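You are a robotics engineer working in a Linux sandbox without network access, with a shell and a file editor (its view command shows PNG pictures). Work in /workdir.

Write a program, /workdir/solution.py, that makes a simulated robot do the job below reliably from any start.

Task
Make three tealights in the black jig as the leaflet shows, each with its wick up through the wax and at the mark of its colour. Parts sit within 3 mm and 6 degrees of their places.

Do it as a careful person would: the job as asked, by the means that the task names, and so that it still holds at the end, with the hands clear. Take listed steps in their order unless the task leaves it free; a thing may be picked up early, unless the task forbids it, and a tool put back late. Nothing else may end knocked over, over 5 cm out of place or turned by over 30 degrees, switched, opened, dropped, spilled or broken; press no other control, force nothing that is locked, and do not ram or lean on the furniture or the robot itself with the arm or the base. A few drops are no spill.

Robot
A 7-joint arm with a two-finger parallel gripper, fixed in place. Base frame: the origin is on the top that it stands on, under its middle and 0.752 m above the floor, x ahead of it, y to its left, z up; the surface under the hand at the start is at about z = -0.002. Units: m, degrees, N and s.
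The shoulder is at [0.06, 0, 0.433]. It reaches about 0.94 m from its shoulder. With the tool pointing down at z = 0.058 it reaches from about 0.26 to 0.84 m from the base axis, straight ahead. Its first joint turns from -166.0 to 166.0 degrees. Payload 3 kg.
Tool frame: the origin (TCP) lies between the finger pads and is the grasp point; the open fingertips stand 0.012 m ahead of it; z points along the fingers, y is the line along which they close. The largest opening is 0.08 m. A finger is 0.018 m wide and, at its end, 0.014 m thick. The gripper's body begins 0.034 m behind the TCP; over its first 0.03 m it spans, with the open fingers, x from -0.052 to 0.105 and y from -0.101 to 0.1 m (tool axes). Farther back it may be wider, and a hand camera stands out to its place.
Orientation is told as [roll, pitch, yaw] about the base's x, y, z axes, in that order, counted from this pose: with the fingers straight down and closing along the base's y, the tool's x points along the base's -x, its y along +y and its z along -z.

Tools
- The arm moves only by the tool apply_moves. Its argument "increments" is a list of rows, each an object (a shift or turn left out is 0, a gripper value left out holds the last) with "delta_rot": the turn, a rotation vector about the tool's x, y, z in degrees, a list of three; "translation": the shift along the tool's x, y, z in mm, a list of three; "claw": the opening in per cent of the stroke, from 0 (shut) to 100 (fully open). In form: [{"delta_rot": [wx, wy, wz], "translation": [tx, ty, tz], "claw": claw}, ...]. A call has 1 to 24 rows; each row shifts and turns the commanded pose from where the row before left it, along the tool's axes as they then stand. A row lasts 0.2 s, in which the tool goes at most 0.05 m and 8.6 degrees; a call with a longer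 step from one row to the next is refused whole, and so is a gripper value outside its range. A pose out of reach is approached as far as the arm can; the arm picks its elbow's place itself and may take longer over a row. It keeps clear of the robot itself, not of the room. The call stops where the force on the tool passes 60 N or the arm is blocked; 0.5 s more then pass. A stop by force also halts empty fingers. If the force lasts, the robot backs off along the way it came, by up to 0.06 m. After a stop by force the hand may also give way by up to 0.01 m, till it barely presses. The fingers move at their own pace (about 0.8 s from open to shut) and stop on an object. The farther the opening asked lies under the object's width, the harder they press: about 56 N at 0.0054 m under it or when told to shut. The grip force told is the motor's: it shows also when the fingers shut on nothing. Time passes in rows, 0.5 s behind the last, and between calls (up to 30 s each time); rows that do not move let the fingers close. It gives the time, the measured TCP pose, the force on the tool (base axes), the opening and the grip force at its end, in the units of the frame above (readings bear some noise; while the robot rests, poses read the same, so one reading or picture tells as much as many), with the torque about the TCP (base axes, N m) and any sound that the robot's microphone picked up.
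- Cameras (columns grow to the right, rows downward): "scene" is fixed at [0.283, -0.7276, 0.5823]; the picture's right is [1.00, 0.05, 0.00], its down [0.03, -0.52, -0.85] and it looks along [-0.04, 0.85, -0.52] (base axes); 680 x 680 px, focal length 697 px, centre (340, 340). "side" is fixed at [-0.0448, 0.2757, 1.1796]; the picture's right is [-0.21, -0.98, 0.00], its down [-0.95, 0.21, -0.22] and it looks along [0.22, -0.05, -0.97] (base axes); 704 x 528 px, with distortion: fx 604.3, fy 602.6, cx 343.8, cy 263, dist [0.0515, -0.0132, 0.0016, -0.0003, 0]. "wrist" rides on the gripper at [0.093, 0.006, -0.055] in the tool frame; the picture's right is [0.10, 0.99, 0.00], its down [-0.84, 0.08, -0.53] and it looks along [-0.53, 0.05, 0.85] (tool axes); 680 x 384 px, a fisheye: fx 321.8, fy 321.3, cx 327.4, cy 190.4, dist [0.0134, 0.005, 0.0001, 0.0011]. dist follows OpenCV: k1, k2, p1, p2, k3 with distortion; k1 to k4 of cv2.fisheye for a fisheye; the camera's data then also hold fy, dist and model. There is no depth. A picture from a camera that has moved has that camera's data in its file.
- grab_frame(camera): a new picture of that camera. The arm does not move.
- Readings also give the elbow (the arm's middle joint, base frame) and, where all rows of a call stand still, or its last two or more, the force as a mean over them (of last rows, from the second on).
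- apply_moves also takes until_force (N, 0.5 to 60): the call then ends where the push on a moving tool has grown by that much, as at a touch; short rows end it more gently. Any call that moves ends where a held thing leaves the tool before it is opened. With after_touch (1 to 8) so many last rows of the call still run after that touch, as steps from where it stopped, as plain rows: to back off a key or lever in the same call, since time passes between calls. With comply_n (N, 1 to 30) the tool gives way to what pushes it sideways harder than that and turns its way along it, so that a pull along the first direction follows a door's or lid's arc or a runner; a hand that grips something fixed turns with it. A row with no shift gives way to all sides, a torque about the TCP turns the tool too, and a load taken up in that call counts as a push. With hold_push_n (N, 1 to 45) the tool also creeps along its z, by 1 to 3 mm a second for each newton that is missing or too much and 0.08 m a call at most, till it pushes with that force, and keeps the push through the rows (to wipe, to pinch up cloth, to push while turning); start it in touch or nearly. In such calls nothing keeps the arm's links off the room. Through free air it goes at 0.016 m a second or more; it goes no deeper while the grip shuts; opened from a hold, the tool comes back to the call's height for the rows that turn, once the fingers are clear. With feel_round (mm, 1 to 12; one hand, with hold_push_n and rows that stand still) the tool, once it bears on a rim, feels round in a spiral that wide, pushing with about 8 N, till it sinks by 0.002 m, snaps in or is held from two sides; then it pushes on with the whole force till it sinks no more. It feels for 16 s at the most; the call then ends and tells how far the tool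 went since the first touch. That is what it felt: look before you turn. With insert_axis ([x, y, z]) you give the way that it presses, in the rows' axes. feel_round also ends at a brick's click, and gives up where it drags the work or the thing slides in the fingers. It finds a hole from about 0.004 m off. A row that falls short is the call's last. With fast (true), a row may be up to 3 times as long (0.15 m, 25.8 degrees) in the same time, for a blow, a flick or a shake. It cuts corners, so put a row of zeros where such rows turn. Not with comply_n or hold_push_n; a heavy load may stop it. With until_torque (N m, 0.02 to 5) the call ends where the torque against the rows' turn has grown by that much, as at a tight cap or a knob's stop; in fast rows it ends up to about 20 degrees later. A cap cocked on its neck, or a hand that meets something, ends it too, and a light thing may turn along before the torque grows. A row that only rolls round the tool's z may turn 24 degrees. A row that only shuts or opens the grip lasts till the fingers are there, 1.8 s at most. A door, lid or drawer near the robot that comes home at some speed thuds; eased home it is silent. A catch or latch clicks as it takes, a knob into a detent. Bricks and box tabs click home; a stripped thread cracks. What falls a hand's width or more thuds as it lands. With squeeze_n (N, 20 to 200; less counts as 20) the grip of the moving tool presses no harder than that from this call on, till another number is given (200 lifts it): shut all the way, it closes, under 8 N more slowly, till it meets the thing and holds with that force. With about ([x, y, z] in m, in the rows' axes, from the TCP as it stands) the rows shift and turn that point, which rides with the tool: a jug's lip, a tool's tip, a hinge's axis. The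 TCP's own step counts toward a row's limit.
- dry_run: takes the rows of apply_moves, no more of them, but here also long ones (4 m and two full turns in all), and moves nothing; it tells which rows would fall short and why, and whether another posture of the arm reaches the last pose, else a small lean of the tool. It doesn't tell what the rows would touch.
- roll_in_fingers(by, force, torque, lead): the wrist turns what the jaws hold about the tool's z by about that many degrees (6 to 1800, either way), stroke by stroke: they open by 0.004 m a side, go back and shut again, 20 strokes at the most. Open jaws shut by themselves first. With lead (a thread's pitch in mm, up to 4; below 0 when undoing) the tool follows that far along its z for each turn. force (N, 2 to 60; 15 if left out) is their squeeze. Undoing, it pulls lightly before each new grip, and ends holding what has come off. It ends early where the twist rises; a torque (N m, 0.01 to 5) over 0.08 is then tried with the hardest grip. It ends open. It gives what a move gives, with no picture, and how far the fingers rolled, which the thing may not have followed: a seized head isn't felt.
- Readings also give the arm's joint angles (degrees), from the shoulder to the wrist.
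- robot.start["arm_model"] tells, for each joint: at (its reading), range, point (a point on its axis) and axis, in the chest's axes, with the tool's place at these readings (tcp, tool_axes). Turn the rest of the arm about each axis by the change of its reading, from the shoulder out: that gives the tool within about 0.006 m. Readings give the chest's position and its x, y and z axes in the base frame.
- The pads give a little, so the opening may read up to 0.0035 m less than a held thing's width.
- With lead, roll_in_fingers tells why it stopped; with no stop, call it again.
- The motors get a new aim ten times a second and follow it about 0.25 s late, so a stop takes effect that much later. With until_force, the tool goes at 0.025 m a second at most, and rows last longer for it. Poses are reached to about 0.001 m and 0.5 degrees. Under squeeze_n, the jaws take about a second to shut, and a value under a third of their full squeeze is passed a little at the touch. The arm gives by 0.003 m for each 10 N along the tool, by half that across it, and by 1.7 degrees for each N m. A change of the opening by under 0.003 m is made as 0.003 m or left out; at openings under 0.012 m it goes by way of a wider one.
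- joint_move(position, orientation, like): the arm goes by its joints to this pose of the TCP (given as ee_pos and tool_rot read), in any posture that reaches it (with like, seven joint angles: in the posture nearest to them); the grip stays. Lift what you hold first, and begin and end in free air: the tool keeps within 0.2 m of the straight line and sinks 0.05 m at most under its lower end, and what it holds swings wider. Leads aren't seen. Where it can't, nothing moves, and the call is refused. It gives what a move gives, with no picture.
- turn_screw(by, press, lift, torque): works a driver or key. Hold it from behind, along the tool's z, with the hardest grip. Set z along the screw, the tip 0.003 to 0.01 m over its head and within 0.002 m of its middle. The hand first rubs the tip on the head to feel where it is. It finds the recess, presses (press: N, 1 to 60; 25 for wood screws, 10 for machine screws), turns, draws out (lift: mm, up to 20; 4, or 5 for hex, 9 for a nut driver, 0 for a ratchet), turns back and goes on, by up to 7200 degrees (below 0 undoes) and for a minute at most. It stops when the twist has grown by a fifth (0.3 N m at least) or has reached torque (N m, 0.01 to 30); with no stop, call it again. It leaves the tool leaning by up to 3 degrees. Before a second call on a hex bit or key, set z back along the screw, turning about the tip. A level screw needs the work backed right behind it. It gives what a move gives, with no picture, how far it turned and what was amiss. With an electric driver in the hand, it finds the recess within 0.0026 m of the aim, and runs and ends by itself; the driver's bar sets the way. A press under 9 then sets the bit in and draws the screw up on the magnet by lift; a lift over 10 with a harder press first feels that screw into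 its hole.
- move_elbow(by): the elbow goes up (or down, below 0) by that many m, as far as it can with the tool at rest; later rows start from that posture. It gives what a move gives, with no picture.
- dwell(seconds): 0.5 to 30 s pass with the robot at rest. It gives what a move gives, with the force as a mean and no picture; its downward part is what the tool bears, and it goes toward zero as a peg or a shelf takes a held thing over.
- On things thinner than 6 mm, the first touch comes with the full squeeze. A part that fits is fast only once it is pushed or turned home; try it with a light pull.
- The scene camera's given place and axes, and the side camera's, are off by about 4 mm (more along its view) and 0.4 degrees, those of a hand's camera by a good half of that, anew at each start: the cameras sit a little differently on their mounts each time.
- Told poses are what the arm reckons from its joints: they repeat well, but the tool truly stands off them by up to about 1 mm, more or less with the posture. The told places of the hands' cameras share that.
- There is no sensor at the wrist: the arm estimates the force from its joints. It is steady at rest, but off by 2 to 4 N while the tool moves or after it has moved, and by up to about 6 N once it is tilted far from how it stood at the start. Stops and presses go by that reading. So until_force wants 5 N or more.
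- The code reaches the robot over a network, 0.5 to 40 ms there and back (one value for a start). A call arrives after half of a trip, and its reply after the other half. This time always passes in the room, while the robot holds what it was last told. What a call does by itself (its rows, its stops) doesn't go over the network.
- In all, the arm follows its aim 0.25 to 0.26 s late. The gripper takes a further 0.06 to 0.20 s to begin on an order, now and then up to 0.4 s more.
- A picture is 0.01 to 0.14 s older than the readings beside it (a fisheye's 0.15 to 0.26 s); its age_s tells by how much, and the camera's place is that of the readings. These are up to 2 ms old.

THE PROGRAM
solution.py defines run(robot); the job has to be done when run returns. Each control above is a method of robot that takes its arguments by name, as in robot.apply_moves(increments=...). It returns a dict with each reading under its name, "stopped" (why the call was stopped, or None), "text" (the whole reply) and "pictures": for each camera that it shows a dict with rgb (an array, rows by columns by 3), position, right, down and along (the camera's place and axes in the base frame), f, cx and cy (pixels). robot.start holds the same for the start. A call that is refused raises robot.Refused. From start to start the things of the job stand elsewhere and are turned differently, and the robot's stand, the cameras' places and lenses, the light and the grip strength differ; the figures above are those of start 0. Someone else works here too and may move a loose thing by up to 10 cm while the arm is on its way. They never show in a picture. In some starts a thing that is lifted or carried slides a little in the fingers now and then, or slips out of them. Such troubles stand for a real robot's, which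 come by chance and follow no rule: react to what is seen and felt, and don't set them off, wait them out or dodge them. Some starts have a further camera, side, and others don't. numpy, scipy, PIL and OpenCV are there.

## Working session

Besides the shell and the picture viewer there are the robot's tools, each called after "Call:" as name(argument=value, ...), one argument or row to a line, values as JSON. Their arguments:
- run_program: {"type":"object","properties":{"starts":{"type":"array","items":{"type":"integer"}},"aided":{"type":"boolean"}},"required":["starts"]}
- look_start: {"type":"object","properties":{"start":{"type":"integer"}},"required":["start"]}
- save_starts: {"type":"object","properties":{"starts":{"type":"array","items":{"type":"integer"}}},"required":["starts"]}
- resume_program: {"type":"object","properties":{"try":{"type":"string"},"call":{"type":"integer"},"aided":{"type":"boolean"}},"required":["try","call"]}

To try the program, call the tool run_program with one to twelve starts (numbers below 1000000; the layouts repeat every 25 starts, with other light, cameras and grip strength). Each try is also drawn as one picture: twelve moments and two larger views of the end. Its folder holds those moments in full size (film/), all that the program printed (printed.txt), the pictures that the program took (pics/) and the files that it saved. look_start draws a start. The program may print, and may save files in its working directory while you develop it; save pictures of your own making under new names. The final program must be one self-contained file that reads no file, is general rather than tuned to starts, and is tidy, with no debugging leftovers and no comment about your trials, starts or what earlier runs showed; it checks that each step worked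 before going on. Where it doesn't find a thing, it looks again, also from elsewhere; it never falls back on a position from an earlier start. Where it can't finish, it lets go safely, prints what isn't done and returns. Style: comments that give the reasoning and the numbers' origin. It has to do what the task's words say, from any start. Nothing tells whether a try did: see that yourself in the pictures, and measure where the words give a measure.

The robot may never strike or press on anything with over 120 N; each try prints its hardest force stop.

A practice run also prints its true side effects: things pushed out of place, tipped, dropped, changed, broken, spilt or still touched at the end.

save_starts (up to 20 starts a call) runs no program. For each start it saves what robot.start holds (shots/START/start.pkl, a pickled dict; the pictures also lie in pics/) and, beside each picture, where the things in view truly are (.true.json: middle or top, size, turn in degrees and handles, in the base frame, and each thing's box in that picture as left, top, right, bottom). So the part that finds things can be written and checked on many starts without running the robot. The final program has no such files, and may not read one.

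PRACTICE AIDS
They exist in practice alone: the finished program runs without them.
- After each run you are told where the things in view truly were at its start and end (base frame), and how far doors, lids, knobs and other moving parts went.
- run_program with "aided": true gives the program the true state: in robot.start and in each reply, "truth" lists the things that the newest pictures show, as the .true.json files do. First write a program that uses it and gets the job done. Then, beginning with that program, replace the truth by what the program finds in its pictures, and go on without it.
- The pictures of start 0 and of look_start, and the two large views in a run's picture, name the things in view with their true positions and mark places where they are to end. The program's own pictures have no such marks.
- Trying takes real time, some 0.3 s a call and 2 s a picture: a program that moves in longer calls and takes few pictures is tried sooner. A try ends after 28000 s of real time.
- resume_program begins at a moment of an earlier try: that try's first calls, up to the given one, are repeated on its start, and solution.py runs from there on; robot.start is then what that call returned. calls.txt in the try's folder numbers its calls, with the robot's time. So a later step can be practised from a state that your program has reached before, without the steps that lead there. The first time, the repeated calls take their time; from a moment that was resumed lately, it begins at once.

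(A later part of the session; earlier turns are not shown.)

```bash
cd /workdir && cat src/70_job.py my/devtail.py
```

```text
# ---------------------------------------------------------------------------------
# The job
# ---------------------------------------------------------------------------------

class Job:
    TRIES = 12  # for each part; standing one up takes one or two

    def __init__(self, robot):
        self.arm, self.scene = Arm(robot), Scene()
        self.planner = Planner(self.arm, self.scene)
        self.last_seen = self.arm.tcp  # where a search for a lost part begins
        self.unchecked = {}            # pockets to look into, and how many parts they may hold
        self.searches = Counter()      # of the whole table, in vain, by kind and colour
        self.misses = []               # places where a part was seen but couldn't be gripped
        self.taken_from = None         # the pose over the place where the held part was
        self.slid = False              # whether that part has moved in the fingers

    # Looking

    def in_hand(self, view):
        """The held part, if any, where it is in a view."""
        held = self.planner.held
        return [held.carried(view.tool, view.tcp)] if held else []

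    def look_round(self, target, distance, count, varied=False):
        """Views of a point from several sides; from farther off if there is no room near it."""
        if not self.planner.held and self.arm.gap > 3 * MM:
            self.arm.shut()  # open fingers hide much
        views = []
        for factor in (1, 1.35, 1.8):
            for pose in self.planner.viewpoints(target, factor * distance, count - len(views), varied):
                if self.travel(pose):
                    view = self.arm.look()
                    views.append(view.without(self.in_hand(view)))
            if len(views) >= min(count, 3):
                break
        return views

    def sweep(self):
        """Look outward and downward all round, high over the clutter and close to the base."""
        step, first, last = 22 * DEG, -6, 4  # the pole stands beyond the last step
        here = int(np.clip(round(bearing(self.arm.tcp) / step), first, last))
        stops = ([(k, 0.25, 42 * DEG) for k in range(here, last + 1)]
                 + [(k, 0.22, 4 * DEG) for k in range(last, first - 1, -1)]
                 + [(k, 0.25, 42 * DEG) for k in range(first, here + 1)])
        views = []
        for k, radius, outward in stops:
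            pose = self.planner.lookout(k * step, radius, outward)
            if pose and self.arm.swing(pose.tcp, pose.axes, pose.joints):
                views.append(self.arm.look())
        return views

    def sweep_outskirts(self):
        """Look down on the far side of the table: shiny things there show from close by only."""
        views = []
        for direction in np.arange(-132, 125, 8) * DEG:
            pose = self.planner.lookout(direction, 0.52, 22 * DEG, 0.39)
            if (pose and self.planner.hand_clearance(pose.tcp[None], pose.axes[None], 0).min() > 20 * MM
                    and self.travel(pose)):
                views.append(self.arm.look())
        return views

    def survey(self):
        """Find the jig, calibrate the camera on it, map the room and find the parts roughly."""
        scene = self.scene
        self.arm.shut()
        for _ in range(4):  # anew if the jig wasn't seen, or was moved between the pictures
            self.arm.mount.correct(np.zeros(6))
            if not (jig := find_jig(wide := self.sweep())):
                continue
            scene.note_jig(jig, wide)
            scene.map_room(wide)
            # Turning the hand tells the camera's errors from the jig's; two distances give the scale.
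            close = (self.look_round(jig.centre, 0.27, 4, varied=True)
                     + self.look_round(jig.centre, 0.15, 6, varied=True))
            if len(close) >= 5 and (jig := calibrate(jig, close)).match > 0.72:
                break
            log("bad jig", jig.match)
            self.stand_clear()
        else:
            raise Trouble("the jig wasn't found")
        log("jig", jig.centre * 1e3, jig.scale, jig.match, self.arm.mount.error * 1e3, len(close))
        scene.note_jig(jig, close)
        wide += self.sweep_outskirts()
        scene.map_room(wide)
        scene.update(wide + close, SHOULDER, 0.9)

    def follow_jig(self, views):
        """Measure the jig again, and look for it from higher up if it has been moved."""
        scene = self.scene
        for distance in (0.25, 0.35, None):
            if len(views) >= 2:
                clear = [view.without(sum(scene.seated, [])) for view in views]
                jig = fit(scene.jig, clear, [3 * MM, 3 * MM, MM, 0.05, 0], (7, 5, 3, 2, 1.5))
                if jig.match > 0.55:
                    return scene.move_jig(jig)
            if distance:
                views = self.look_round(scene.jig.centre, distance, 3)
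                if jig := find_jig(views):
                    scene.move_jig(Jig(np.array([*jig.centre[:2], scene.jig.centre[2]]),
                                       jig.yaw, scene.jig.scale))
        raise Trouble("the jig is lost")

    def locate(self, seat):
        """A loose part for a seat, freshly measured from close by. Searches the table if need be."""
        scene, room = self.scene, self.scene.room
        places = level_grid(np.array([*self.last_seen[:2], room.table]), 1.6, 0.18).reshape(-1, 3)
        places = places[room.may_hold_part(places) & (np.linalg.norm(places - SHOULDER, axis=1) < 0.9)
                        & (self.searches[seat.kind, seat.colour] < 2)]
        places = sorted(places, key=lambda place: np.linalg.norm(place - self.last_seen))
        tried = list(self.misses)

        def worth_a_look(part):
            looks = sum(np.linalg.norm(part.centre - place) < 30 * MM for place in tried)
            return part.suits(seat) and looks < (2 if scene.belief(part) > scene.SURE else 1)

        while (rough := max(filter(worth_a_look, scene.loose), key=scene.belief, default=None)) or places:
            if not rough:
                place = places.pop(0)
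                scene.update(self.look_round(place, 0.28, 3), place, 0.2)
                continue
            tried.append(rough.centre)
            for part in scene.update(self.look_round(rough.centre, 0.18, 3), rough.centre, 0.14):
                if (part.suits(seat) and scene.belief(part) > scene.SURE
                        and np.linalg.norm(part.centre - rough.centre) < 40 * MM):
                    return part
            if scene.belief(rough) > scene.SURE:  # it has been moved or has rolled away
                scene.update(self.look_round(rough.centre, 0.3, 4), rough.centre, 0.25)
        self.searches[seat.kind, seat.colour] += 1
        self.misses.clear()
        raise Trouble(f"no {seat.kind} was found that can be gripped")

    def measure_held(self, view):
        """Note where the part is in the fingers now."""
        before = self.in_hand(view)[0]
        now = refit_held(before, view)
        self.planner.held = now.carried(view.tool.T, -view.tool.T @ view.tcp)
        self.slid |= np.linalg.norm(now.foot - before.foot) > 3 * MM
        log_held(view, before, now)
        log_true_held(self, "")

    # Handling

    def travel(self, goal):
        """Swing to a pose, by another way if the robot refuses one. Tells whether it got there."""
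        def swing(stop):
            arrived = self.arm.swing(*stop)
            self.feel_grip()
            return arrived

        for skip in range(4):
            if (stops := self.planner.route(goal, 3 * skip)) and all(map(swing, stops)):
                return True
        self.planner.refused = np.vstack([self.planner.refused, goal.joints])
        return False

    def stand_clear(self):
        self.travel(self.planner.lookout(bearing(self.scene.jig.centre), 0.3, 20 * DEG))

    def holds(self, held):
        """Whether the opening fits a part. The pads give by up to 4 mm, and by 1 to 2 mm on a wick."""
        width = span(held)
        return max(width - 4 * MM, (width - 2 * MM) / 2) < self.arm.gap < width + 2 * MM

    def feel_grip(self):
        """Make sure that the fingers still hold what they should."""
        held = self.planner.held
        if held and not self.holds(held):
            self.planner.held = None
            self.last_seen = np.array([*self.arm.tcp[:2], self.scene.room.table + 20 * MM])
            self.scene.expect(replace(held, centre=self.last_seen, axis=UP))
            raise Trouble(f"the {held.kind} slipped out of the fingers")

    def pick(self, part, seat):
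        arm, scene = self.arm, self.scene
        self.last_seen = part.centre
        self.misses.append(part.centre)  # till it is gripped
        over = self.planner.grip(part, seat, scene.free_spots(part.kind))
        log_pose("grip", part, over)
        if not self.travel(over):
            raise Trouble(f"the {part.kind} can't be reached")
        arm.open(over.gap)
        seen = fit(part, [arm.look()], [1.5 * MM, 1.5 * MM, 0.5 * MM, 0, 0, 0], (8, 5, 3, 2, 1.5))
        log_part("pre", seen)
        if seen.match < 0.3 or np.linalg.norm(seen.centre - part.centre) > 4 * MM:
            raise Trouble(f"the {part.kind} has been moved")
        goal = over.tcp - HOVER * UP + seen.centre - part.centre
        if arm.slide(goal + (GRIP_DEPTH[part.kind] + 3 * MM) * UP):
            arm.slide(goal, 1.5 * MM)
        if np.linalg.norm(arm.tcp - goal) > 3 * MM:
            arm.rise(HOVER)
            raise Trouble(f"the fingers met something on their way to the {part.kind}")
        arm.shut()
        log("gap", arm.gap * 1e3, part.width * 1e3, (arm.tcp - goal) * 1e3)
        self.planner.held, self.taken_from, self.slid = in_fingers(seen, arm.tcp, arm.axes), over, False
        if not self.holds(self.planner.held):
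            self.let_go()
            raise Trouble(f"the fingers missed the {part.kind}")
        scene.loose = [other for other in scene.loose if other is not part]
        self.misses.pop()
        arm.rise(HOVER)
        self.feel_grip()
        self.measure_held(arm.look())

    def let_go(self):
        arm, width = self.arm, span(self.planner.held)
        self.planner.held, self.last_seen = None, arm.tcp
        if not arm.open(width + SPARE):
            arm.open(arm.gap - 4 * MM)  # they spread against something, and mustn't lift it
        arm.rise(HOVER)

    def sight_seat(self, slot, view):
        """The held part and its seat as the same picture has them, so that its errors cancel."""
        scene, part = self.scene, self.in_hand(view)[0]
        view = view.without([part])
        jig = scene.jig_in(view)
        log("sight jig", (jig.centre - scene.jig.centre) * 1e3, round(jig.match, 2))
        if jig.match < 0.45:
            self.follow_jig([])
            raise Trouble("the jig has been moved")
        seat = scene.seat(part.kind, slot, jig)
        if part.kind != "cup":
            expected = scene.seat("cup", slot, jig)
            cup = fit(expected, [view], [0.5 * MM, 0.5 * MM, 0, 0, 0, 0], (4, 2.5, 1.5))
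            log("sight cup", (cup.centre - expected.centre) * 1e3, round(cup.match, 2))
            seat.centre += cup.centre - expected.centre
        return part, seat

    def line_up(self, slot):
        """Bring the held part upright over its pocket. Gives it and its seat, or None."""
        planner = self.planner
        for _ in range(3):
            over = planner.insertion(planner.held, self.scene.seat(planner.held.kind, slot))
            log_pose("insert", None, over)
            if not over or not self.travel(over):
                return None
            self.measure_held(view := self.arm.look())
            if self.slid and planner.held.kind == "wick":
                return None  # it is too slender for one picture to tell how far off it is now
            part, seat = self.sight_seat(slot, view)
            if part.tilt < 2 * DEG and np.linalg.norm((part.foot - seat.foot)[:2]) < 6 * MM:
                return part, seat
        return None

    def insert(self, slot):
        """Lower the held part into its pocket. Tells whether it was let go there."""
        arm = self.arm
        # One picture is least sure along its line of sight, so after a touch the aim varies that way.
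        for lead in (0, 1.3 * MM, -1.3 * MM):
            if not (aim := self.line_up(slot)):
                break
            (part, seat), top = aim, arm.tcp[2]
            # The first thing to pass is the wick's tip, the cup's rim or the pocket's edge.
            mouth = seat.mouth[0][2] - seat.foot[2]
            entry = max([mouth] + [other.top[2] - seat.foot[2] for other in self.scene.seated[slot]])
            arm.slide(arm.tcp + seat.foot - part.foot + (entry + 9 * MM) * UP)
            part, seat = self.sight_seat(slot, arm.look())
            log_true_held(self, "low")
            seated = arm.tcp + seat.foot - part.foot + lead * unit(arm.axes[:, 0] * [1, 1, 0])
            release = self.planner.release_height(self.planner.held, seat)
            for height in (entry + 5 * MM, entry + 2 * MM, mouth + MM, release):
                arrived = arm.slide(seated + height * UP, 1.5 * MM)
                log("down", round(height * 1e3, 1), (arm.tcp - seated - height * UP) * 1e3, arrived)
                if not arrived:
                    break
            self.feel_grip()
            # From inside the opening it settles by itself, a cup even from the pocket's chamfer.
            if arm.tcp[2] < seated[2] + mouth - (1 if part.kind == "cup" else 4) * MM:
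                log_look(self, "before release", part.kind, slot)
                self.let_go()
                return True
            arm.rise(top - arm.tcp[2])
            self.feel_grip()
            self.measure_held(arm.look())
        return False

    def set_down(self):
        """Stand the held part on a free spot, or else put it back."""
        arm, held = self.arm, self.planner.held
        for over in (self.planner.setting_down(held, self.scene.free_spots(held.kind)), self.taken_from):
            log_pose("stage", None, over)
            if over and self.travel(over):
                break
        else:
            raise Trouble(f"there is no room to set the {held.kind} down")
        arm.slide(over.tcp - (HOVER - 8 * MM) * UP)
        arm.slide(over.tcp - (HOVER + MM) * UP, MM)
        part = held.carried(arm.axes, arm.tcp)
        self.let_go()
        self.scene.expect(part)

    def check(self, slot):
        """Look into a pocket till it is known what sits there, and take out what sits wrong."""
        scene = self.scene
        while slot in self.unchecked:
            before = scene.jig.centre
            views = self.look_round(scene.jig.pocket(slot), 0.16, 3)
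            self.follow_jig(views)
            if len(views) < 2 or np.linalg.norm(scene.jig.centre - before) > 10 * MM:
                raise Trouble("the pocket wasn't in view")
            wrong = scene.read_pocket(slot, self.unchecked[slot], views)
            if not wrong:
                del self.unchecked[slot]
            elif self.planner.held:
                self.set_down()
            else:
                self.pick(wrong, scene.seat(wrong.kind, slot))
                self.unchecked[slot] = KINDS.index(wrong.kind)

    def advance(self, slot):
        """One try at getting the next part into a pocket."""
        scene, planner = self.scene, self.planner
        count = len(scene.seated[slot])
        seat = scene.seat(KINDS[count], slot)
        if planner.held and not planner.held.suits(seat):
            self.set_down()
        if not planner.held:
            self.pick(self.locate(seat), seat)
        self.unchecked[slot] = count + 1
        if not self.insert(slot):
            self.set_down()  # for a better grip

    def work(self):
        """Fill the pockets evenly, which is the leaflet's order, and look them over at the end."""
        self.survey()
        tries, looked_over = Counter(), False
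        while True:
            counts = [len(stack) for stack in self.scene.seated]
            todo = [slot for slot, count in enumerate(counts) if tries[slot, count] < self.TRIES
                    and (count < len(KINDS) or slot in self.unchecked)]
            if not todo:
                if looked_over:
                    return
                self.unchecked, looked_over = dict(enumerate(counts)), True
                continue
            slot = min(todo, key=lambda slot: (slot not in self.unchecked, counts[slot]))
            tries[slot, counts[slot]] += 1
            try:
                if slot not in self.unchecked:
                    log("== advance", KINDS[counts[slot]], slot)
                    looked_over = False
                    self.advance(slot)
                self.check(slot)
            except Trouble as trouble:
                log("TROUBLE", trouble)
                print(f"Pocket {slot + 1}: {trouble}.")

    def withdraw(self):
        """Put down what is still held, and take the open hand well away from the work."""
        if self.planner.held:
            self.set_down()
        if self.scene.jig:
            self.stand_clear()
        self.arm.open(STROKE)

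    def report(self):
        scene = self.scene
        missing = [f"the {kind} of the {colour} tealight"
                   for colour, stack in zip(scene.colours, scene.seated) for kind in KINDS[len(stack):]]
        print("Not done: " + ", ".join(missing) + "." if missing else "All three tealights are made.")


def run(robot):
    job = Job(robot)
    for step in (job.work, job.withdraw):
        try:
            step()
        except (Trouble, robot.Refused) as trouble:
            print(f"Stopped: {trouble}.")
    job.report()

import time as _time, traceback as _tb, pickle as _pk
_f=open('log.txt','w')
np.set_printoptions(linewidth=200,suppress=True,precision=1)
_S=dict(truth=[],calls=0,clock=0,force=None)
def log(*a): print(f"[{_S['calls']} p{len(_gaps)-1}]",*a,file=_f,flush=True)
_gaps=[];_truths=[];_rec=[]
_NAME={'cup':'candle cup','wick':'waxed wick','wax':'wax blank','jig':'wicking jig'}
def _true(kind,c):
    T=[t for t in _S['truth'] if t['name'].endswith(_NAME[kind])]
    if not T: return ''
    t=min(T,key=lambda t:np.linalg.norm(t['centre']-c))
    return f"ERR {(c-t['centre'])*1e3} true tilt {t['tilt']}"
def log_part(tag,p):
    log(tag,p.colour,p.kind,p.centre*1e3,f"tilt {p.tilt/DEG:.1f} m{p.match:.2f} ev{p.evidence*1e3:.0f}",_true(p.kind,p.centre))
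    _rec.append((tag,len(_gaps)-1,dict(p.__dict__)))
def log_held(view,before,now):
    _rec.append(('heldbefore',len(_gaps)-1,dict(before.__dict__)))
    log_part(f"held moved {view.tool.T@(now.centre-before.centre)*1e3} {np.degrees(view.tool.T@np.cross(before.axis,now.axis))[1]:.1f}",now)
def log_pose(tag,p,pose):
    if p: log_part(tag,p)
    if pose: log(tag,'pose',pose.tcp*1e3,Rotation.from_matrix(pose.axes@TOOL_DOWN).as_euler('ZYX',degrees=True),np.degrees(pose.joints).round(),f'cost {pose.cost:.2f}')
def _near(kind,c): return min([t for t in _S['truth'] if t['name'].endswith(_NAME[kind])],key=lambda t:np.linalg.norm(t['centre']-c),default=None)
def log_true_held(job,tag):
    t=_near(job.planner.held.kind,job.arm.tcp)
    if t: log('   inhand',tag,job.planner.held.kind,job.arm.axes.T@(t['centre']-job.arm.tcp)*1e3,'tt',t['tilt'],'clock',_S['clock'])
def log_look(job,tag,kind,slot):
    if _S['truth']: job.arm.look(); log_true_held(job,'release')
_look=Arm.look
def _l(self):
    v=_look(self); v.number=len(_gaps); _gaps.append(self.gap); _truths.append(_S['truth']); return v
Arm.look=_l
_update=Scene.update
def _u(self,views,centre,reach):
    k=_update(self,views,centre,reach)
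    log('update',centre*1e3,reach,[v.number for v in views][-3:])
    for p in k[:14]: log_part(f'    b{self.belief(p)*1e3:.0f}',p)
    return k
Scene.update=_u
class _Spy:
    def __init__(s,r): s._r=r; s.start=r.start; s.Refused=r.Refused
    def __getattr__(s,n):
        def call(**k):
            try: r=getattr(s._r,n)(**k)
            except s.Refused as e: log('REFUSED',n,e,k if n=='joint_move' else ''); raise
            _S['calls']+=1; _S['clock']=r.get('clock',_S['clock'])
            if _S['calls']>1300: raise RuntimeError('dev abort calls')
            if n=='grab_frame': _S['truth']=r.get('truth',[])
            if r.get('stopped'): log('STOPPED',n,r['stopped'],r.get('contact_force'))
            for key in r:
                if 'sound' in key or 'hear' in key: log('SOUND',key,r[key])
            return r
        return call
_adv=Job.advance; _tries={}
def _a(self,slot):
    k=slot,len(self.scene.seated[slot]); _tries[k]=_tries.get(k,0)+1
    if _tries[k]>8: raise RuntimeError('dev abort')
    return _adv(self,slot)
Job.advance=_a
_init=Job.__init__
def _i(self,robot): _init(self,robot); _S['job']=self
Job.__init__=_i
_run=run
def run(robot):
    t=_time.process_time()
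    try: _run(_Spy(robot))
    except Exception: log(_tb.format_exc()); print('CRASH',_tb.format_exc()[-200:])
    log('cpu',_time.process_time()-t)
    d=dict(robot.start); d['pictures']={'wrist':{k:v for k,v in d['pictures']['wrist'].items() if k!='rgb'}}
    sc=_S['job'].scene
    _pk.dump(dict(gaps=_gaps,start=d,truths=_truths,rec=_rec,error=_S['job'].arm.mount.error,jig=sc.jig and sc.jig.__dict__,colours=sc.colours,tints=sc.tints,
        room={k:v for k,v in sc.room.__dict__.items() if k!='field'}),open('info.pkl','wb'))
MESS=0.5
if MESS:
    _rng=np.random.default_rng(); _mh=Job.measure_held; _pk0=Job.pick; _done=set()
    def _pick(self,part,seat):
        _pk0(self,part,seat)
        key=(part.kind,tuple(np.round(seat.centre[:2]*20)))
        if key in _done: return
        _done.add(key)
        if _rng.random()>MESS*(1.6 if part.kind=='wick' else .7): return
        arm=self.arm; a=_rng.uniform(10,40); d=_rng.normal(0,8,2)
        lean=Rotation.from_matrix(arm.axes@TOOL_DOWN).as_euler('ZYX',degrees=True)[1]; a=min(a,45-lean)
        ax=arm.axes@turn(np.array([0,a*DEG,0]))
        if self.planner.hand_clearance(arm.tcp[None],ax[None],.06).min()<.02: a=0
        log('MESS',part.kind,a,d)
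        rows=[{'delta_rot':[0,a/6,0]}]*6+[{'translation':[d[0],d[1],0],'claw':100*(arm.gap+.012)/STROKE}]*3
        arm.note(arm.robot.apply_moves(increments=rows)); arm.open(part.width+.015); arm.shut(); self.feel_grip()
    Job.pick=_pick
```

```bash
cd /workdir && cat src/30_find.py src/40_room.py src/45_scene.py
```

```text
# ---------------------------------------------------------------------------------
# Finding the jig and the parts
# ---------------------------------------------------------------------------------

def level_grid(centre, reach, cell):
    """A level square of points, as an image whose rows go along x and columns along y."""
    steps = np.arange(-round(reach / cell), round(reach / cell) + 1) * cell
    return centre + lattice(steps, steps, [0.0]).reshape(len(steps), len(steps), 3)


def best_views(views, point, count, room=25 * MM):
    """The nearest views that show a point with its surroundings, from different sides."""
    around = point + room * heading(np.arange(6) * np.pi / 3)
    chosen = []
    for view in sorted(views, key=lambda v: np.linalg.norm(v.place - point)):
        sight = unit(view.place - point)
        if view.shows(around).all() and all(
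                sight @ unit(other.place - point) < np.cos(8 * DEG) for other in chosen):
            chosen.append(view)
    return chosen[:count]


def guess_jigs(view):
    """The jig, both ways round, wherever a view shows three bright marks in a row on black."""
    cell = 1.5 * MM
    grid = level_grid(np.array([*view.place[:2], JIG_SIZE[2]]), 0.45, cell)
    pixels = view.project(grid)
    bright = cv2.GaussianBlur(sample(view.rgb, pixels).max(2).astype(np.float32), (0, 0), 0.7)
    ground = cv2.morphologyEx(bright, cv2.MORPH_OPEN, np.ones((17, 17)))  # wider than a mark
    peak = cv2.dilate(bright, np.ones((5, 5)))
    blobs = (bright > 1.3 * ground + 5) & (2 * bright > ground + peak) & view.shows(grid, pixels)
    blobs = cv2.morphologyEx(blobs.astype(np.uint8), cv2.MORPH_OPEN, np.ones((5, 5)))
    _, _, stats, middles = cv2.connectedComponentsWithStats(blobs)
    sizes = stats[:, cv2.CC_STAT_AREA] * cell ** 2 / MARK_SIZE.prod()
    marks = [grid[0, 0] + [row * cell, column * cell, 0]
             for column, row in middles[(sizes > 0.5) & (sizes < 1.6)]]
    for a, b in combinations(marks, 2):
        scale, middle = np.linalg.norm(b - a) / (2 * PITCH), (a + b) / 2
        if 0.8 < scale < 1.2 and min(np.linalg.norm(mark - middle) for mark in marks) < 5 * MM:
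            for yaw in np.arctan2(*(b - a)[1::-1]) + np.array([0, np.pi]):
                yield Jig(middle - scale * MARK_Y * heading(yaw + np.pi / 2), yaw, scale)


def find_jig(views):
    """The jig, or None. The leaflet's drawings of it fail, as they don't lie level in all views."""
    guesses = []
    for view in views:
        for jig in guess_jigs(view):
            if sum(np.abs(other.marks - jig.marks).max() < 0.02 for other in guesses) < 2:
                guesses.append(jig)
    fitted = [fit(jig, seen, [0.01, 0.01, 0.01, 0.1, 0.05], (7, 5, 3, 2, 1.5))
              for jig in guesses if len(seen := best_views(views, jig.centre, 4, 50 * MM)) >= 2]
    return max((jig for jig in fitted if jig.match > 0.3), key=lambda jig: jig.match, default=None)


def calibrate(jig, views):
    """Fit the jig and the camera's correction together: to the marks' middles, then to all edges."""
    mount, sightings = views[0].mount, []
    spread = np.array([0.02, 0.02, 0.01, 0.1, 0.05] + [2.5 * MM, 2.5 * MM, 4 * MM] + [0.25 * DEG] * 3)
    for view in views:
        sightings += [(view, view.project(guess.marks)) for guess in guess_jigs(view)
                      if np.abs(guess.marks - jig.marks).max() < 0.04]

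    def misses(x):
        mount.correct((x * spread)[5:])
        marks = jig.varied(x * spread).marks
        return np.concatenate([x] + [(view.project(marks) - pixels).ravel() for view, pixels in sightings])

    change = least_squares(misses, np.zeros(len(spread)), loss="soft_l1").x * spread
    mount.correct(change[5:])
    return fit(jig.varied(change), views, spread[:5], (6, 4, 3, 2, 1.5), spread[5:])


def median_colour(views, points):
    colours = [colour for view in views for colour in view.colours(points)]
    return np.median(colours, 0) if colours else np.zeros(3)


def read_marks(jig, views):
    """The colour name of each pocket, and each colour's chroma in this light ("" is grey)."""
    def tint(x):
        spots = lattice(np.linspace(-8, 8, 5), np.linspace(-4, 4, 3)) * MM + [x, MARK_Y]
        seen = best_views(views, jig.point(x, MARK_Y), 6)
        return chroma(median_colour(seen, np.array([jig.point(*spot) for spot in spots])))

    tints = [tint(x) for x in (-PITCH, 0, PITCH)]
    redness = np.argsort(np.argsort([t[0] for t in tints]))
    names = [COLOURS[rank] for rank in redness]
    return names, {**dict(zip(names, tints)), "": (tint(-PITCH / 2) + tint(PITCH / 2)) / 2}


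def edge_field(view, grid):
    """The edges that a view shows on a grid of points.

    Gives their clarity (0 to 1), their doubled direction as a complex number of that
    size, and where the view shows the grid at all.
    """
    pixels = view.project(grid)
    middle = grid[grid.shape[0] // 2, grid.shape[1] // 2]
    density = (np.linalg.norm(grid[0, 1] - grid[0, 0]) * view.focal[0]
               / np.linalg.norm(middle - view.place))  # pixels to a cell
    image = sample(cv2.GaussianBlur(view.smooth, (0, 0), 0.45 * density), pixels)
    down, right = (cv2.Scharr(image, -1, *order) / 32 for order in ((0, 1), (1, 0)))
    direction = np.sum((down + 1j * right) ** 2, -1)
    power = np.sum(down ** 2 + right ** 2, -1)
    shown = cv2.erode(view.shows(grid, pixels).astype(np.uint8), np.ones((3, 3)))
    gain = shown / (power + (2 + 0.03 * image[..., 0]) ** 2)
    return power * gain, direction * gain, shown


def likely_spots(views, centre, reach):
    """Places where edges of all directions crowd together, as at a small thing; best first."""
    cell = 1.5 * MM
    grid = level_grid(centre, reach, cell)
    total, weights = np.zeros((2,) + grid.shape[:2], np.float32)
    for view in views:
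        # Beyond 60 degrees from straight down, a view is too flat to be of use.
        span = 1.75 * (view.place[2] - centre[2])
        low, high = (np.clip((view.place[:2] + side - grid[0, 0, :2]) / cell, 0, len(grid)).astype(int)
                     for side in (-span, span))
        if min(high - low) < 20:
            continue
        window = slice(low[0], high[0]), slice(low[1], high[1])
        clarity, direction, shown = edge_field(view, grid[window])
        blur = [cv2.GaussianBlur(a, (0, 0), 8 * MM / cell)
                for a in (np.abs(direction) * clarity, direction.real * clarity, direction.imag * clarity)]
        weight = (cv2.erode(shown, np.ones((15, 15)))
                  / np.sum((grid[window] - view.place) ** 2, -1) ** 3)
        total[window] += weight * (blur[0] - np.hypot(blur[1], blur[2]))
        weights[window] += weight
    crowding = cv2.GaussianBlur(total / (weights + 1e-6), (0, 0), 3 * MM / cell)
    peaks = (crowding == cv2.dilate(crowding, np.ones((17, 17)))) & (crowding > 0.025)
    return grid[peaks][np.argsort(-crowding[peaks])]


def resting_axes(kind):
    """Ways a part may lie: upright, propped on a board's edge, on its side, or upside down."""
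    tilts = ((0, 1), (25, 12), (80, 32), (99, 32), (115, 32)) if kind == "wick" else (
        (0, 1), (30, 10), (60, 12), (90, 16), (150, 8), (180, 1))
    return [np.cos(tilt * DEG) * UP + np.sin(tilt * DEG) * way
            for tilt, count in tilts for way in heading(np.arange(count) * 2 * np.pi / count)]


def guess_parts(views, spot, floors, scale):
    """For each kind of part, the poses near a spot whose outlines meet the most edges."""
    size = 75
    steps = np.arange(-size, size + 1) * MM
    shifts = lattice(*[np.arange(-28, 29, 2) * MM] * 2, np.array(floors) - floors[0])
    patches = []
    for view in views:
        # A patch square to the line of sight, 1 mm to a cell: there a small shift of the
        # part only shifts its outline, so one outline serves for all shifts.
        axes = frame_on(unit(view.place - spot))
        grid = spot + (lattice(steps, steps) @ axes[:, :2].T).reshape(len(steps), -1, 3)
        direction = ndimage.gaussian_filter(edge_field(view, grid)[1], 1.0)
        moves = np.round(shifts @ axes[:, :2] / MM).astype(int) @ [len(steps), 1]
        moves, which = np.unique(moves, return_inverse=True)
        patches.append((view.place, axes, direction.ravel(), moves, which))

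    guesses = []
    for kind in RADIUS:
        scored = []
        for axis in resting_axes(kind):
            part = Part(kind, spot, axis, scale)
            part.centre = spot + (floors[0] - part.hull()[:, 2].min()) * UP
            score, length = np.zeros(len(shifts)), 0.0
            for eye, axes, direction, moves, which in patches:
                outline = part.outline(eye)
                outline = outline[outline[:, 7] > 0]
                local, distance = (outline[:, :3] - spot) @ axes, np.linalg.norm(eye - spot)
                cells = local[:, :2] * distance / (distance - local[:, 2:]) / MM + size
                cells = np.round(cells).astype(int) @ [len(steps), 1]
                runs = outline[:, 3:6] @ axes[:, :2] @ [1, 1j] / MM
                wanted = -outline[:, 7] * np.conj(runs) ** 2 / (np.abs(runs) + 1e-9)
                found = direction.take(moves[:, None] + cells, mode="clip")
                score += (found @ wanted.astype(np.complex64)).real[which]
                length += np.abs(wanted).sum()
            part.centre = part.centre + shifts[score.argmax()]
            scored.append((score.max() / length, part))
        others = sorted(scored[1:], key=lambda entry: -entry[0])[:3]
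        guesses += [part for score, part in scored[:1] + others if score > 0.17]
    return guesses


def runs_on(wick, views):
    """Whether a supposed wick goes on beyond its tip, as a printed line or a board's edge does."""
    beyond = line(wick.top + 3 * MM * wick.axis, wick.top + 15 * MM * wick.axis, 6, half=wick.width / 2)
    found = length = 0.0
    for view in views:
        pixels, normals, halves, weights = view.trace(beyond)
        found += weights @ view.edges_near(pixels, normals, halves, 2)[1]
        length += weights.sum()
    return found > 0.4 * length


def refit_held(part, view):
    """A held part as one picture shows it. It may have slid or swung between the pads."""
    x, y, z = view.tool.T
    swing = np.cross(y, part.axis)
    steady = fit(part, [view], block_diag(np.eye(3) * MM, 1.5 * DEG * swing))
    slid = [fit(part.varied(np.concatenate([(across * x + along * z) * MM, angle * DEG * swing])), [view],
                block_diag([3 * MM * x, MM * y, 3 * MM * z], 5 * DEG * swing), (9, 6, 4, 2.5, 1.5))
            for across, along, angle in lattice([-5, 0, 5], [-1, 3, 7], [-12, 0, 12])]
    # A slide has to fit clearly better, the more so the farther it is.
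    return max([steady, *slid], key=lambda fitted: max(fitted.evidence, 0) * (
        1 - 0.2 * (fitted is not steady) - 0.02 * np.linalg.norm(fitted.centre - part.centre) / MM))


def fit_in_seat(seat, views):
    """A part in its pocket, where it may sit to one side or have stuck on its way down."""
    spread = [1.5 * MM] * 3 + [2 * DEG] * 3
    shifts = np.vstack([lattice([0], [0], [0, 5, 10]), lattice([-2, 2], [-2, 2], [0])]) * MM
    fits = [fit(replace(seat, centre=seat.centre + shift), views, spread) for shift in shifts]
    # The cup's rim passes for the edge of wax that sits 2 mm higher. So one fit searches
    # only close to the seat, and the farther ones have to fit better.
    return max([fit(seat, views, spread, (2, 1.5)), *fits], key=lambda fitted: max(fitted.evidence, 0) * (
        1 - 0.04 * min(np.linalg.norm(fitted.centre - seat.centre) / MM, 3)))


# ---------------------------------------------------------------------------------
# The room: what the arm has to keep clear of
# ---------------------------------------------------------------------------------

def stereo_points(left, right):
    """Points on the textured surfaces that two views with a like line of sight both show."""
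    focal, rows, columns, span = 260.0, 340, 720, 192
    across = unit(right.place - left.place)
    ahead = left.axes[:, 2] + right.axes[:, 2]
    ahead = unit(ahead - (ahead @ across) * across)
    row, column = np.indices((rows, columns + span))
    rays = (ahead + across * (column[..., None] - span - columns / 2) / focal
            + np.cross(ahead, across) * (row[..., None] - rows / 2) / focal)
    images, usable = [], []
    for view in (left, right):
        pixels = view.project(view.place + rays)
        image = sample(view.rgb, pixels).astype(np.float32)
        images.append(np.uint8(np.log(image / 20 + 1) * 97))  # the exposure drops out of slopes
        usable.append(cv2.erode(sample(view.usable, pixels, cv2.INTER_NEAREST), np.ones((7, 7))))
    shift = cv2.StereoSGBM_create(0, span, 5, P1=500, P2=2500, disp12MaxDiff=1, uniquenessRatio=15,
                                  speckleWindowSize=100, speckleRange=1).compute(*images) / 16
    other = np.stack([column - shift, row], -1)

    # Keep a match only where both pictures have the same clear pattern along the baseline.
    # An edge within 30 degrees of the baseline matches itself anywhere.
    smooth = [cv2.GaussianBlur(image.astype(np.float32), (0, 0), 1) for image in images]
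    a, b, c = (cv2.Scharr(smooth[k], -1, *order) / 32 for k, *order in ((0, 1, 0), (1, 1, 0), (0, 0, 1)))
    b = sample(b, other)
    ab, aa, bb, cc = (cv2.blur(np.sum(p * q, -1), (7, 7)) for p, q in ((a, b), (a, a), (b, b), (c, c)))
    good = ((shift > 10) & (2 * ab > 0.8 * (aa + bb)) & (np.sum(a * b, -1) > 20) & (3 * aa > cc)
            & (usable[0] > 0) & (sample(usable[1], other, cv2.INTER_NEAREST) > 0))
    depth = focal * np.linalg.norm(right.place - left.place) / shift[good]
    return left.place + rays[good] * depth[:, None]


class Room:
    """The table with its boards, and the heights of what stands on it, as maps round the base."""

    REACH, CELL, FINE, LAYERS = 1.1, 10 * MM, 2.5 * MM, 60
    OWN_SPACE = 0.52  # the arm starts anywhere within this radius, so no wall is nearer

    def __init__(self):
        self.tops = np.zeros(level_grid(SHOULDER, self.REACH, self.CELL).shape[:2])
        self.table = self.bare = self.on_table = self.field = None

    def index(self, points, cell):
        cells = (points[..., :2] - SHOULDER[:2] + self.REACH) / cell
        return tuple(np.moveaxis(np.round(np.clip(cells, 0, 2 * self.REACH / cell)), -1, 0).astype(int))

    def find_table(self, views, jig, grey):
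        """The table lies a jig's height under the jig's top, and has the colour seen round it."""
        self.table = jig.centre[2] - JIG_SIZE[2] * jig.scale
        around = np.array([jig.point(*p[:2]) for p in rectangle([0, 0, 0], JIG_SIZE + 0.06, 1)])
        around[:, 2] = self.table
        green = chroma(median_colour(views, around)) - grey
        grid = level_grid(SHOULDER + (self.table + BOARD_HEIGHT) * UP, self.REACH, self.FINE)
        votes = np.zeros(grid.shape[:2])
        for view in views:
            window = tuple(slice(*ends) for ends in self.index(view.place + [[-0.8], [0.8]], self.FINE))
            pixels = view.project(grid[window])
            tint = sample(chroma(cv2.GaussianBlur(view.rgb, (0, 0), 1)), pixels) - grey
            tint = (tint @ [1, 1j]) / (green @ [1, 1j])  # 0 for grey, 1 for the table's green
            alike = (tint.real > 0.4) & (tint.real < 2.2) & (np.abs(tint.imag) < 0.6)
            votes[window] += ((alike - 0.5) * view.shows(grid[window], pixels)
                              / np.sum((grid[window] - view.place) ** 2, -1) ** 3)
        bare = cv2.morphologyEx(np.uint8(votes > 0), cv2.MORPH_OPEN, np.ones((5, 5)))
        _, labels, stats, _ = cv2.connectedComponentsWithStats(bare)
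        wide = bare & (stats[:, cv2.CC_STAT_AREA] * self.FINE ** 2 > 0.02)[labels]
        hull = cv2.convexHull(cv2.findNonZero(wide))
        self.on_table = cv2.fillConvexPoly(np.zeros_like(bare), hull, 1) > 0
        # What isn't bare table counts as board, unless it is as small as a part.
        boards = cv2.dilate(cv2.erode(1 - bare, np.ones((25, 25))), np.ones((51, 51)))
        self.bare = cv2.erode(bare | (1 - boards), np.ones((3, 3))) > 0

    def measure_clutter(self, views):
        """The height map, from what at least two pairs of neighbouring views agree on."""
        hit, votes = np.zeros((2, *self.tops.shape, self.LAYERS), np.uint8)
        for left, right in zip(views, views[1:]):
            if (0.04 < np.linalg.norm(left.place - right.place) < 0.2
                    and left.axes[:, 2] @ right.axes[:, 2] > np.cos(25 * DEG)):
                points = stereo_points(left, right)
                layers = np.clip(np.round(points[:, 2] / self.CELL), 0, self.LAYERS - 1).astype(int)
                counts = np.zeros(hit.shape, int)
                np.add.at(counts, (*self.index(points, self.CELL), layers), 1)
                hit |= counts >= 3
                votes += ndimage.maximum_filter(counts >= 3, 3)
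        self.tops = np.max(hit * (votes >= 2) * np.arange(self.LAYERS), -1) * self.CELL

    def clutter(self, grid):
        """Which cells hold clutter, the peak of the thing in each, and whether that is slim."""
        # Low readings may be errors at a board's edge, so they count only beside higher ones.
        solid = (self.tops > self.table + 35 * MM) & (ndimage.grey_dilation(self.tops, 5) > self.table + 65 * MM)
        solid &= ~np.all((grid > PLATE[0] - 0.02)[..., :2] & (grid < PLATE[1] + 0.02)[..., :2], -1)
        labels, count = ndimage.label(solid, np.ones((3, 3)))
        peaks = ndimage.maximum(self.tops, labels, np.arange(count + 1))
        return solid, peaks[labels], np.bincount(labels.ravel())[labels] < 60

    def rebuild(self, known):
        """Work out the distances to the clutter. Known shapes are wiped: they are exact, and move."""
        grid = level_grid(SHOULDER, self.REACH, self.CELL)
        _, peaks, slim = self.clutter(grid)
        doubtful = slim & (peaks < self.table + 90 * MM)  # a thin wick may read twice its height
        for shape in known:
            grid[..., 2] = shape.centre[2]
            gap = shape.distance(grid)
            self.tops[(gap < 25 * MM) & (self.tops < self.table + 75 * MM) | (gap < 50 * MM) & doubtful] = 0
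        solid, peaks, slim = self.clutter(grid)
        tops = np.where(solid, np.where(slim, peaks, self.tops), -1)  # a slim thing is as high all over
        tops = ndimage.grey_closing(tops, 7)  # blank paper between the leaflet's drawings
        tall = np.where(tops > 0.18, tops + 0.03, -1)  # its top runs out of the pictures
        tops = np.maximum(tops, ndimage.grey_dilation(tall, 3))
        # Beyond the table's edge there may be a wall or a rack.
        tops[~self.on_table[self.index(grid, self.FINE)]
             & (np.linalg.norm((grid - SHOULDER)[..., :2], axis=-1) > self.OWN_SPACE)] = np.inf
        free = np.arange(self.LAYERS) * self.CELL > tops[..., None] + MM
        self.field = (ndimage.distance_transform_edt(free) * self.CELL).astype(np.float32)

    def may_hold_part(self, points):
        """Whether points are over the table, and not over something tall on it."""
        above = points * [1, 1, 0] + (self.table + 95 * MM) * UP
        return self.on_table[self.index(points, self.FINE)] & (self.distance(above) > 0)

    def floor(self, points):
        return self.table + BOARD_HEIGHT * ~self.bare[self.index(points, self.FINE)]

    def floor_under(self, part):
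        return self.table + BOARD_HEIGHT * (part.hull()[:, 2].min() > self.table + BOARD_HEIGHT / 2)

    def distance(self, points):
        """From points to the clutter or the robot's stand, less what those are unsure by."""
        cells = (points - SHOULDER + [self.REACH, self.REACH, 0]) / self.CELL
        clutter = ndimage.map_coordinates(self.field, np.moveaxis(cells, -1, 0), order=1, mode="nearest")
        plate = np.linalg.norm(points - np.clip(points, *PLATE), axis=-1)
        column = np.linalg.norm(points - np.clip(points, SHOULDER, SHOULDER + 0.45 * UP), axis=-1)
        pole = np.linalg.norm(points[..., :2] - POLE, axis=-1)
        clutter = np.maximum(clutter - 10 * MM, (clutter - 4 * MM) / 5)  # 4 mm will do in need
        return np.min([clutter, plate - 5 * MM,
                       column - COLUMN_RADIUS - 10 * MM, pole - POLE_RADIUS - 10 * MM], 0)


class Scene:
    """All that is known of the work: the room, the jig, what is in it, and the loose parts."""

    # A part's belief is in metres of outline: over 0.03 for a real one seen from close by,
    # while folds and shadows seldom reach half of that.
    LIKELY, SURE = 0.006, 0.018

    def __init__(self):
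        self.room, self.jig = Room(), None
        self.colours, self.tints = COLOURS, {}
        self.loose, self.seated = [], [[], [], []]

    def note_jig(self, jig, views):
        self.jig, (self.colours, self.tints) = jig, read_marks(jig, views)

    def map_room(self, views):
        self.room.find_table(views, self.jig, self.tints[""])
        self.room.measure_clutter(views)
        self.room.rebuild(self.shapes())

    def sure_parts(self):
        return [part for part in self.loose if self.belief(part) > self.SURE]

    def shapes(self):
        return [self.jig, *self.sure_parts(), *sum(self.seated, [])]

    def seat(self, kind, slot, jig=None):
        """The part as it should end up, centred in the cup if that is there already."""
        jig = jig or self.jig
        foot = jig.pocket(slot) - POCKET_DEPTH * jig.scale * UP
        mouth = jig.pocket(slot), 0.0
        if self.seated[slot]:
            foot[:2] += (self.seated[slot][0].top - self.jig.pocket(slot))[:2]
        if kind != "cup":
            mouth = foot + HEIGHT["cup"] * jig.scale * UP, RADIUS["cup"] * jig.scale - MM
            foot[2] += CUP_FLOOR + CUP_RING_HEIGHT * (kind == "wax")
        return Part(kind, foot + HEIGHT[kind] * jig.scale / 2 * UP, UP, jig.scale,
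                    self.colours[slot] * (kind == "wax"), mouth)

    def move_jig(self, jig):
        axes = jig.axes @ self.jig.axes.T
        shift = jig.centre - axes @ self.jig.centre
        self.jig, self.seated = jig, [[p.carried(axes, shift) for p in stack] for stack in self.seated]

    def expect(self, part):
        """Note a loose part that left the fingers, as the first one to look for."""
        self.loose.append(replace(part, match=1.0, evidence=1.0))

    @staticmethod
    def belief(part):
        """Most parts stand upright, hardly any upside down, and many a corner suggests a tipped cup."""
        prior = 1.5 if part.tilt < 3 * DEG else 0.65 if part.tilt > 135 * DEG or part.kind == "cup" else 1.0
        return prior * part.match * part.evidence

    def colour_of(self, part, views):
        """The mark whose hue a drum has, or "" if it is closer to grey."""
        face = part.top if part.tilt < 45 * DEG else part.centre
        spots = face + 0.5 * part.radius * heading(np.arange(12) * np.pi / 6)
        tint = (chroma(median_colour(views, spots)) - self.tints[""]) @ [1, 1j]
        for name in self.colours:
            ratio = tint / ((self.tints[name] - self.tints[""]) @ [1, 1j])
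            if 0.55 < abs(ratio) < 2.5 and abs(np.angle(ratio)) < 20 * DEG:
                return name
        return ""

    def part_at(self, spot, views):
        """Every part that the views suggest near a spot, each fitted and of a fitting colour."""
        floors = [self.room.table, self.room.table + BOARD_HEIGHT]
        if self.jig.distance(spot) < 25 * MM:
            floors += [self.jig.centre[2], self.seat("cup", 0).top[2]]
        for guess in guess_parts(views, spot, floors, self.jig.scale):
            part = fit(guess, views, [3 * MM] * 3 + [0.2 * (guess.tilt > 0)] * 3, (5, 3, 2, 1.5))
            if part.kind != "wick":
                part.colour = self.colour_of(part, views)
            elif runs_on(part, views):
                continue
            rests = (floors[0] - 6 * MM < part.hull()[:, 2].min() < floors[-1] + 6 * MM
                     and self.jig.distance(part.centre + 3 * MM * UP) > 0)  # not an empty pocket
            if rests and bool(part.colour) == (part.kind == "wax") and self.belief(part) > self.LIKELY:
                yield part

    def update(self, views, centre, reach):
        """Find the loose parts round a point; they replace what was known there. Gives them."""
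        room, centre = self.room, np.array([*centre[:2], self.room.table + 20 * MM])
        found, seated = [], sum(self.seated, [])
        known = [[*part.centre[:2], centre[2]] for part in self.sure_parts()]
        spots = np.array([centre, *known, *likely_spots(views, centre, reach)])
        for spot in spots[room.may_hold_part(spots) & (np.abs(spots - centre).max(1) < reach)]:
            explained = any(part.distance(spot) < 6 * MM for part in found
                            if self.belief(part) > 3 * self.SURE)
            if not explained and len(seen := best_views(views, spot, 3)) >= 2:
                found += self.part_at(spot, seen)
        kept = []
        for part in sorted(found, key=self.belief, reverse=True):
            rivals = kept + seated + (self.sure_parts() if self.belief(part) < self.SURE else [])
            if not any(overlap(part, other) for other in rivals):
                kept.append(part)
        self.loose = kept + [old for old in self.loose
                             if np.linalg.norm((old.centre - centre)[:2]) > 30 * MM
                             and not any(overlap(old, part) for part in kept)]
        room.rebuild(self.shapes())
        return kept

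    def jig_in(self, view):
        """The jig as one view alone has it."""
        return fit(self.jig, [view.without(sum(self.seated, []))],
                   [2 * MM, 2 * MM, 0.7 * MM, 0.01, 0], (7, 5, 3, 2, 1.5))

    def read_pocket(self, slot, count, views):
        """Note which of that many parts sit right in a pocket. Gives one that has to come out, if any."""
        for view in views:
            if (jig := self.jig_in(view)).match > 0.5:  # the jig tells where the camera really was
                view.told_place = view.told_place + self.jig.pocket(slot) - jig.pocket(slot)
                view.wobble = 0.2 * MM
        stack = self.seated[slot] = []
        wrong = None
        for level, kind in enumerate(KINDS[:count]):
            seat = self.seat(kind, slot)
            if kind == "wick" and count == len(KINDS):
                seat.mouth = self.seat("wax", slot).top, 0.0
            part = fit_in_seat(seat, views)
            if kind == "wax":
                part.colour = self.colour_of(part, views)
            log_part(f"check {slot} off {(part.centre - seat.centre) * 1e3}", part)
            # 3 mm and 6 degrees are allowed. A part under another one has passed this before, and
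            # now shows too little of itself for more than a rough look.
            error = max(np.linalg.norm(part.centre - seat.centre) / (2.8 * MM), part.tilt / (5.5 * DEG))
            there = part.match > (0.2 if kind == "wick" else 0.45) and bool(part.colour) == (kind == "wax")
            if there and len(stack) == level and part.suits(seat) and error < 1 + (level < count - 1):
                stack.append(part)
                continue
            others = [other for other in self.part_at(seat.centre, views)
                      if other.kind == kind and self.belief(other) > self.SURE / 2
                      and other.distance(seat.centre) < 15 * MM]
            wrong = max(others + [part] * int(there), key=self.belief, default=wrong)
        return wrong

    def free_spots(self, kind):
        """Places to stand a part on: bare table, or for a wick the jig, which leaves room under the hand."""
        room = self.room
        radius, angle = lattice(np.arange(0.3, 0.62, 0.03), np.arange(-120, 91, 4) * DEG).T
        spots = SHOULDER + radius[:, None] * heading(angle) + room.table * UP
        around = spots + 35 * MM * heading(np.arange(8) * np.pi / 4)[:, None]
        spots = spots[(room.bare & room.on_table)[room.index(around, room.FINE)].all(0)]
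        free = np.min([room.distance(spots + 50 * MM * UP)] + [s.distance(spots) for s in self.shapes()], 0)
        cost = np.linalg.norm(spots - self.jig.centre, axis=1) / 5 - np.minimum(free, 0.12)
        chosen = [self.jig.point(side * PITCH / 2, -27 * MM) for side in (-1, 1)] * (kind == "wick")
        for _ in range(3):
            chosen.append(spots[cost.argmin()])
            cost += np.linalg.norm(spots - chosen[-1], axis=1) < 0.12
        return np.array(chosen)


def overlap(a, b):
    """Whether two parts would take up the same space."""
    return min(a.distance(np.linspace(b.foot, b.top, 5)).min(),
               b.distance(np.linspace(a.foot, a.top, 5)).min()) < (
                   4 * MM if "wick" in (a.kind, b.kind) and a.kind != b.kind else 11 * MM)
```

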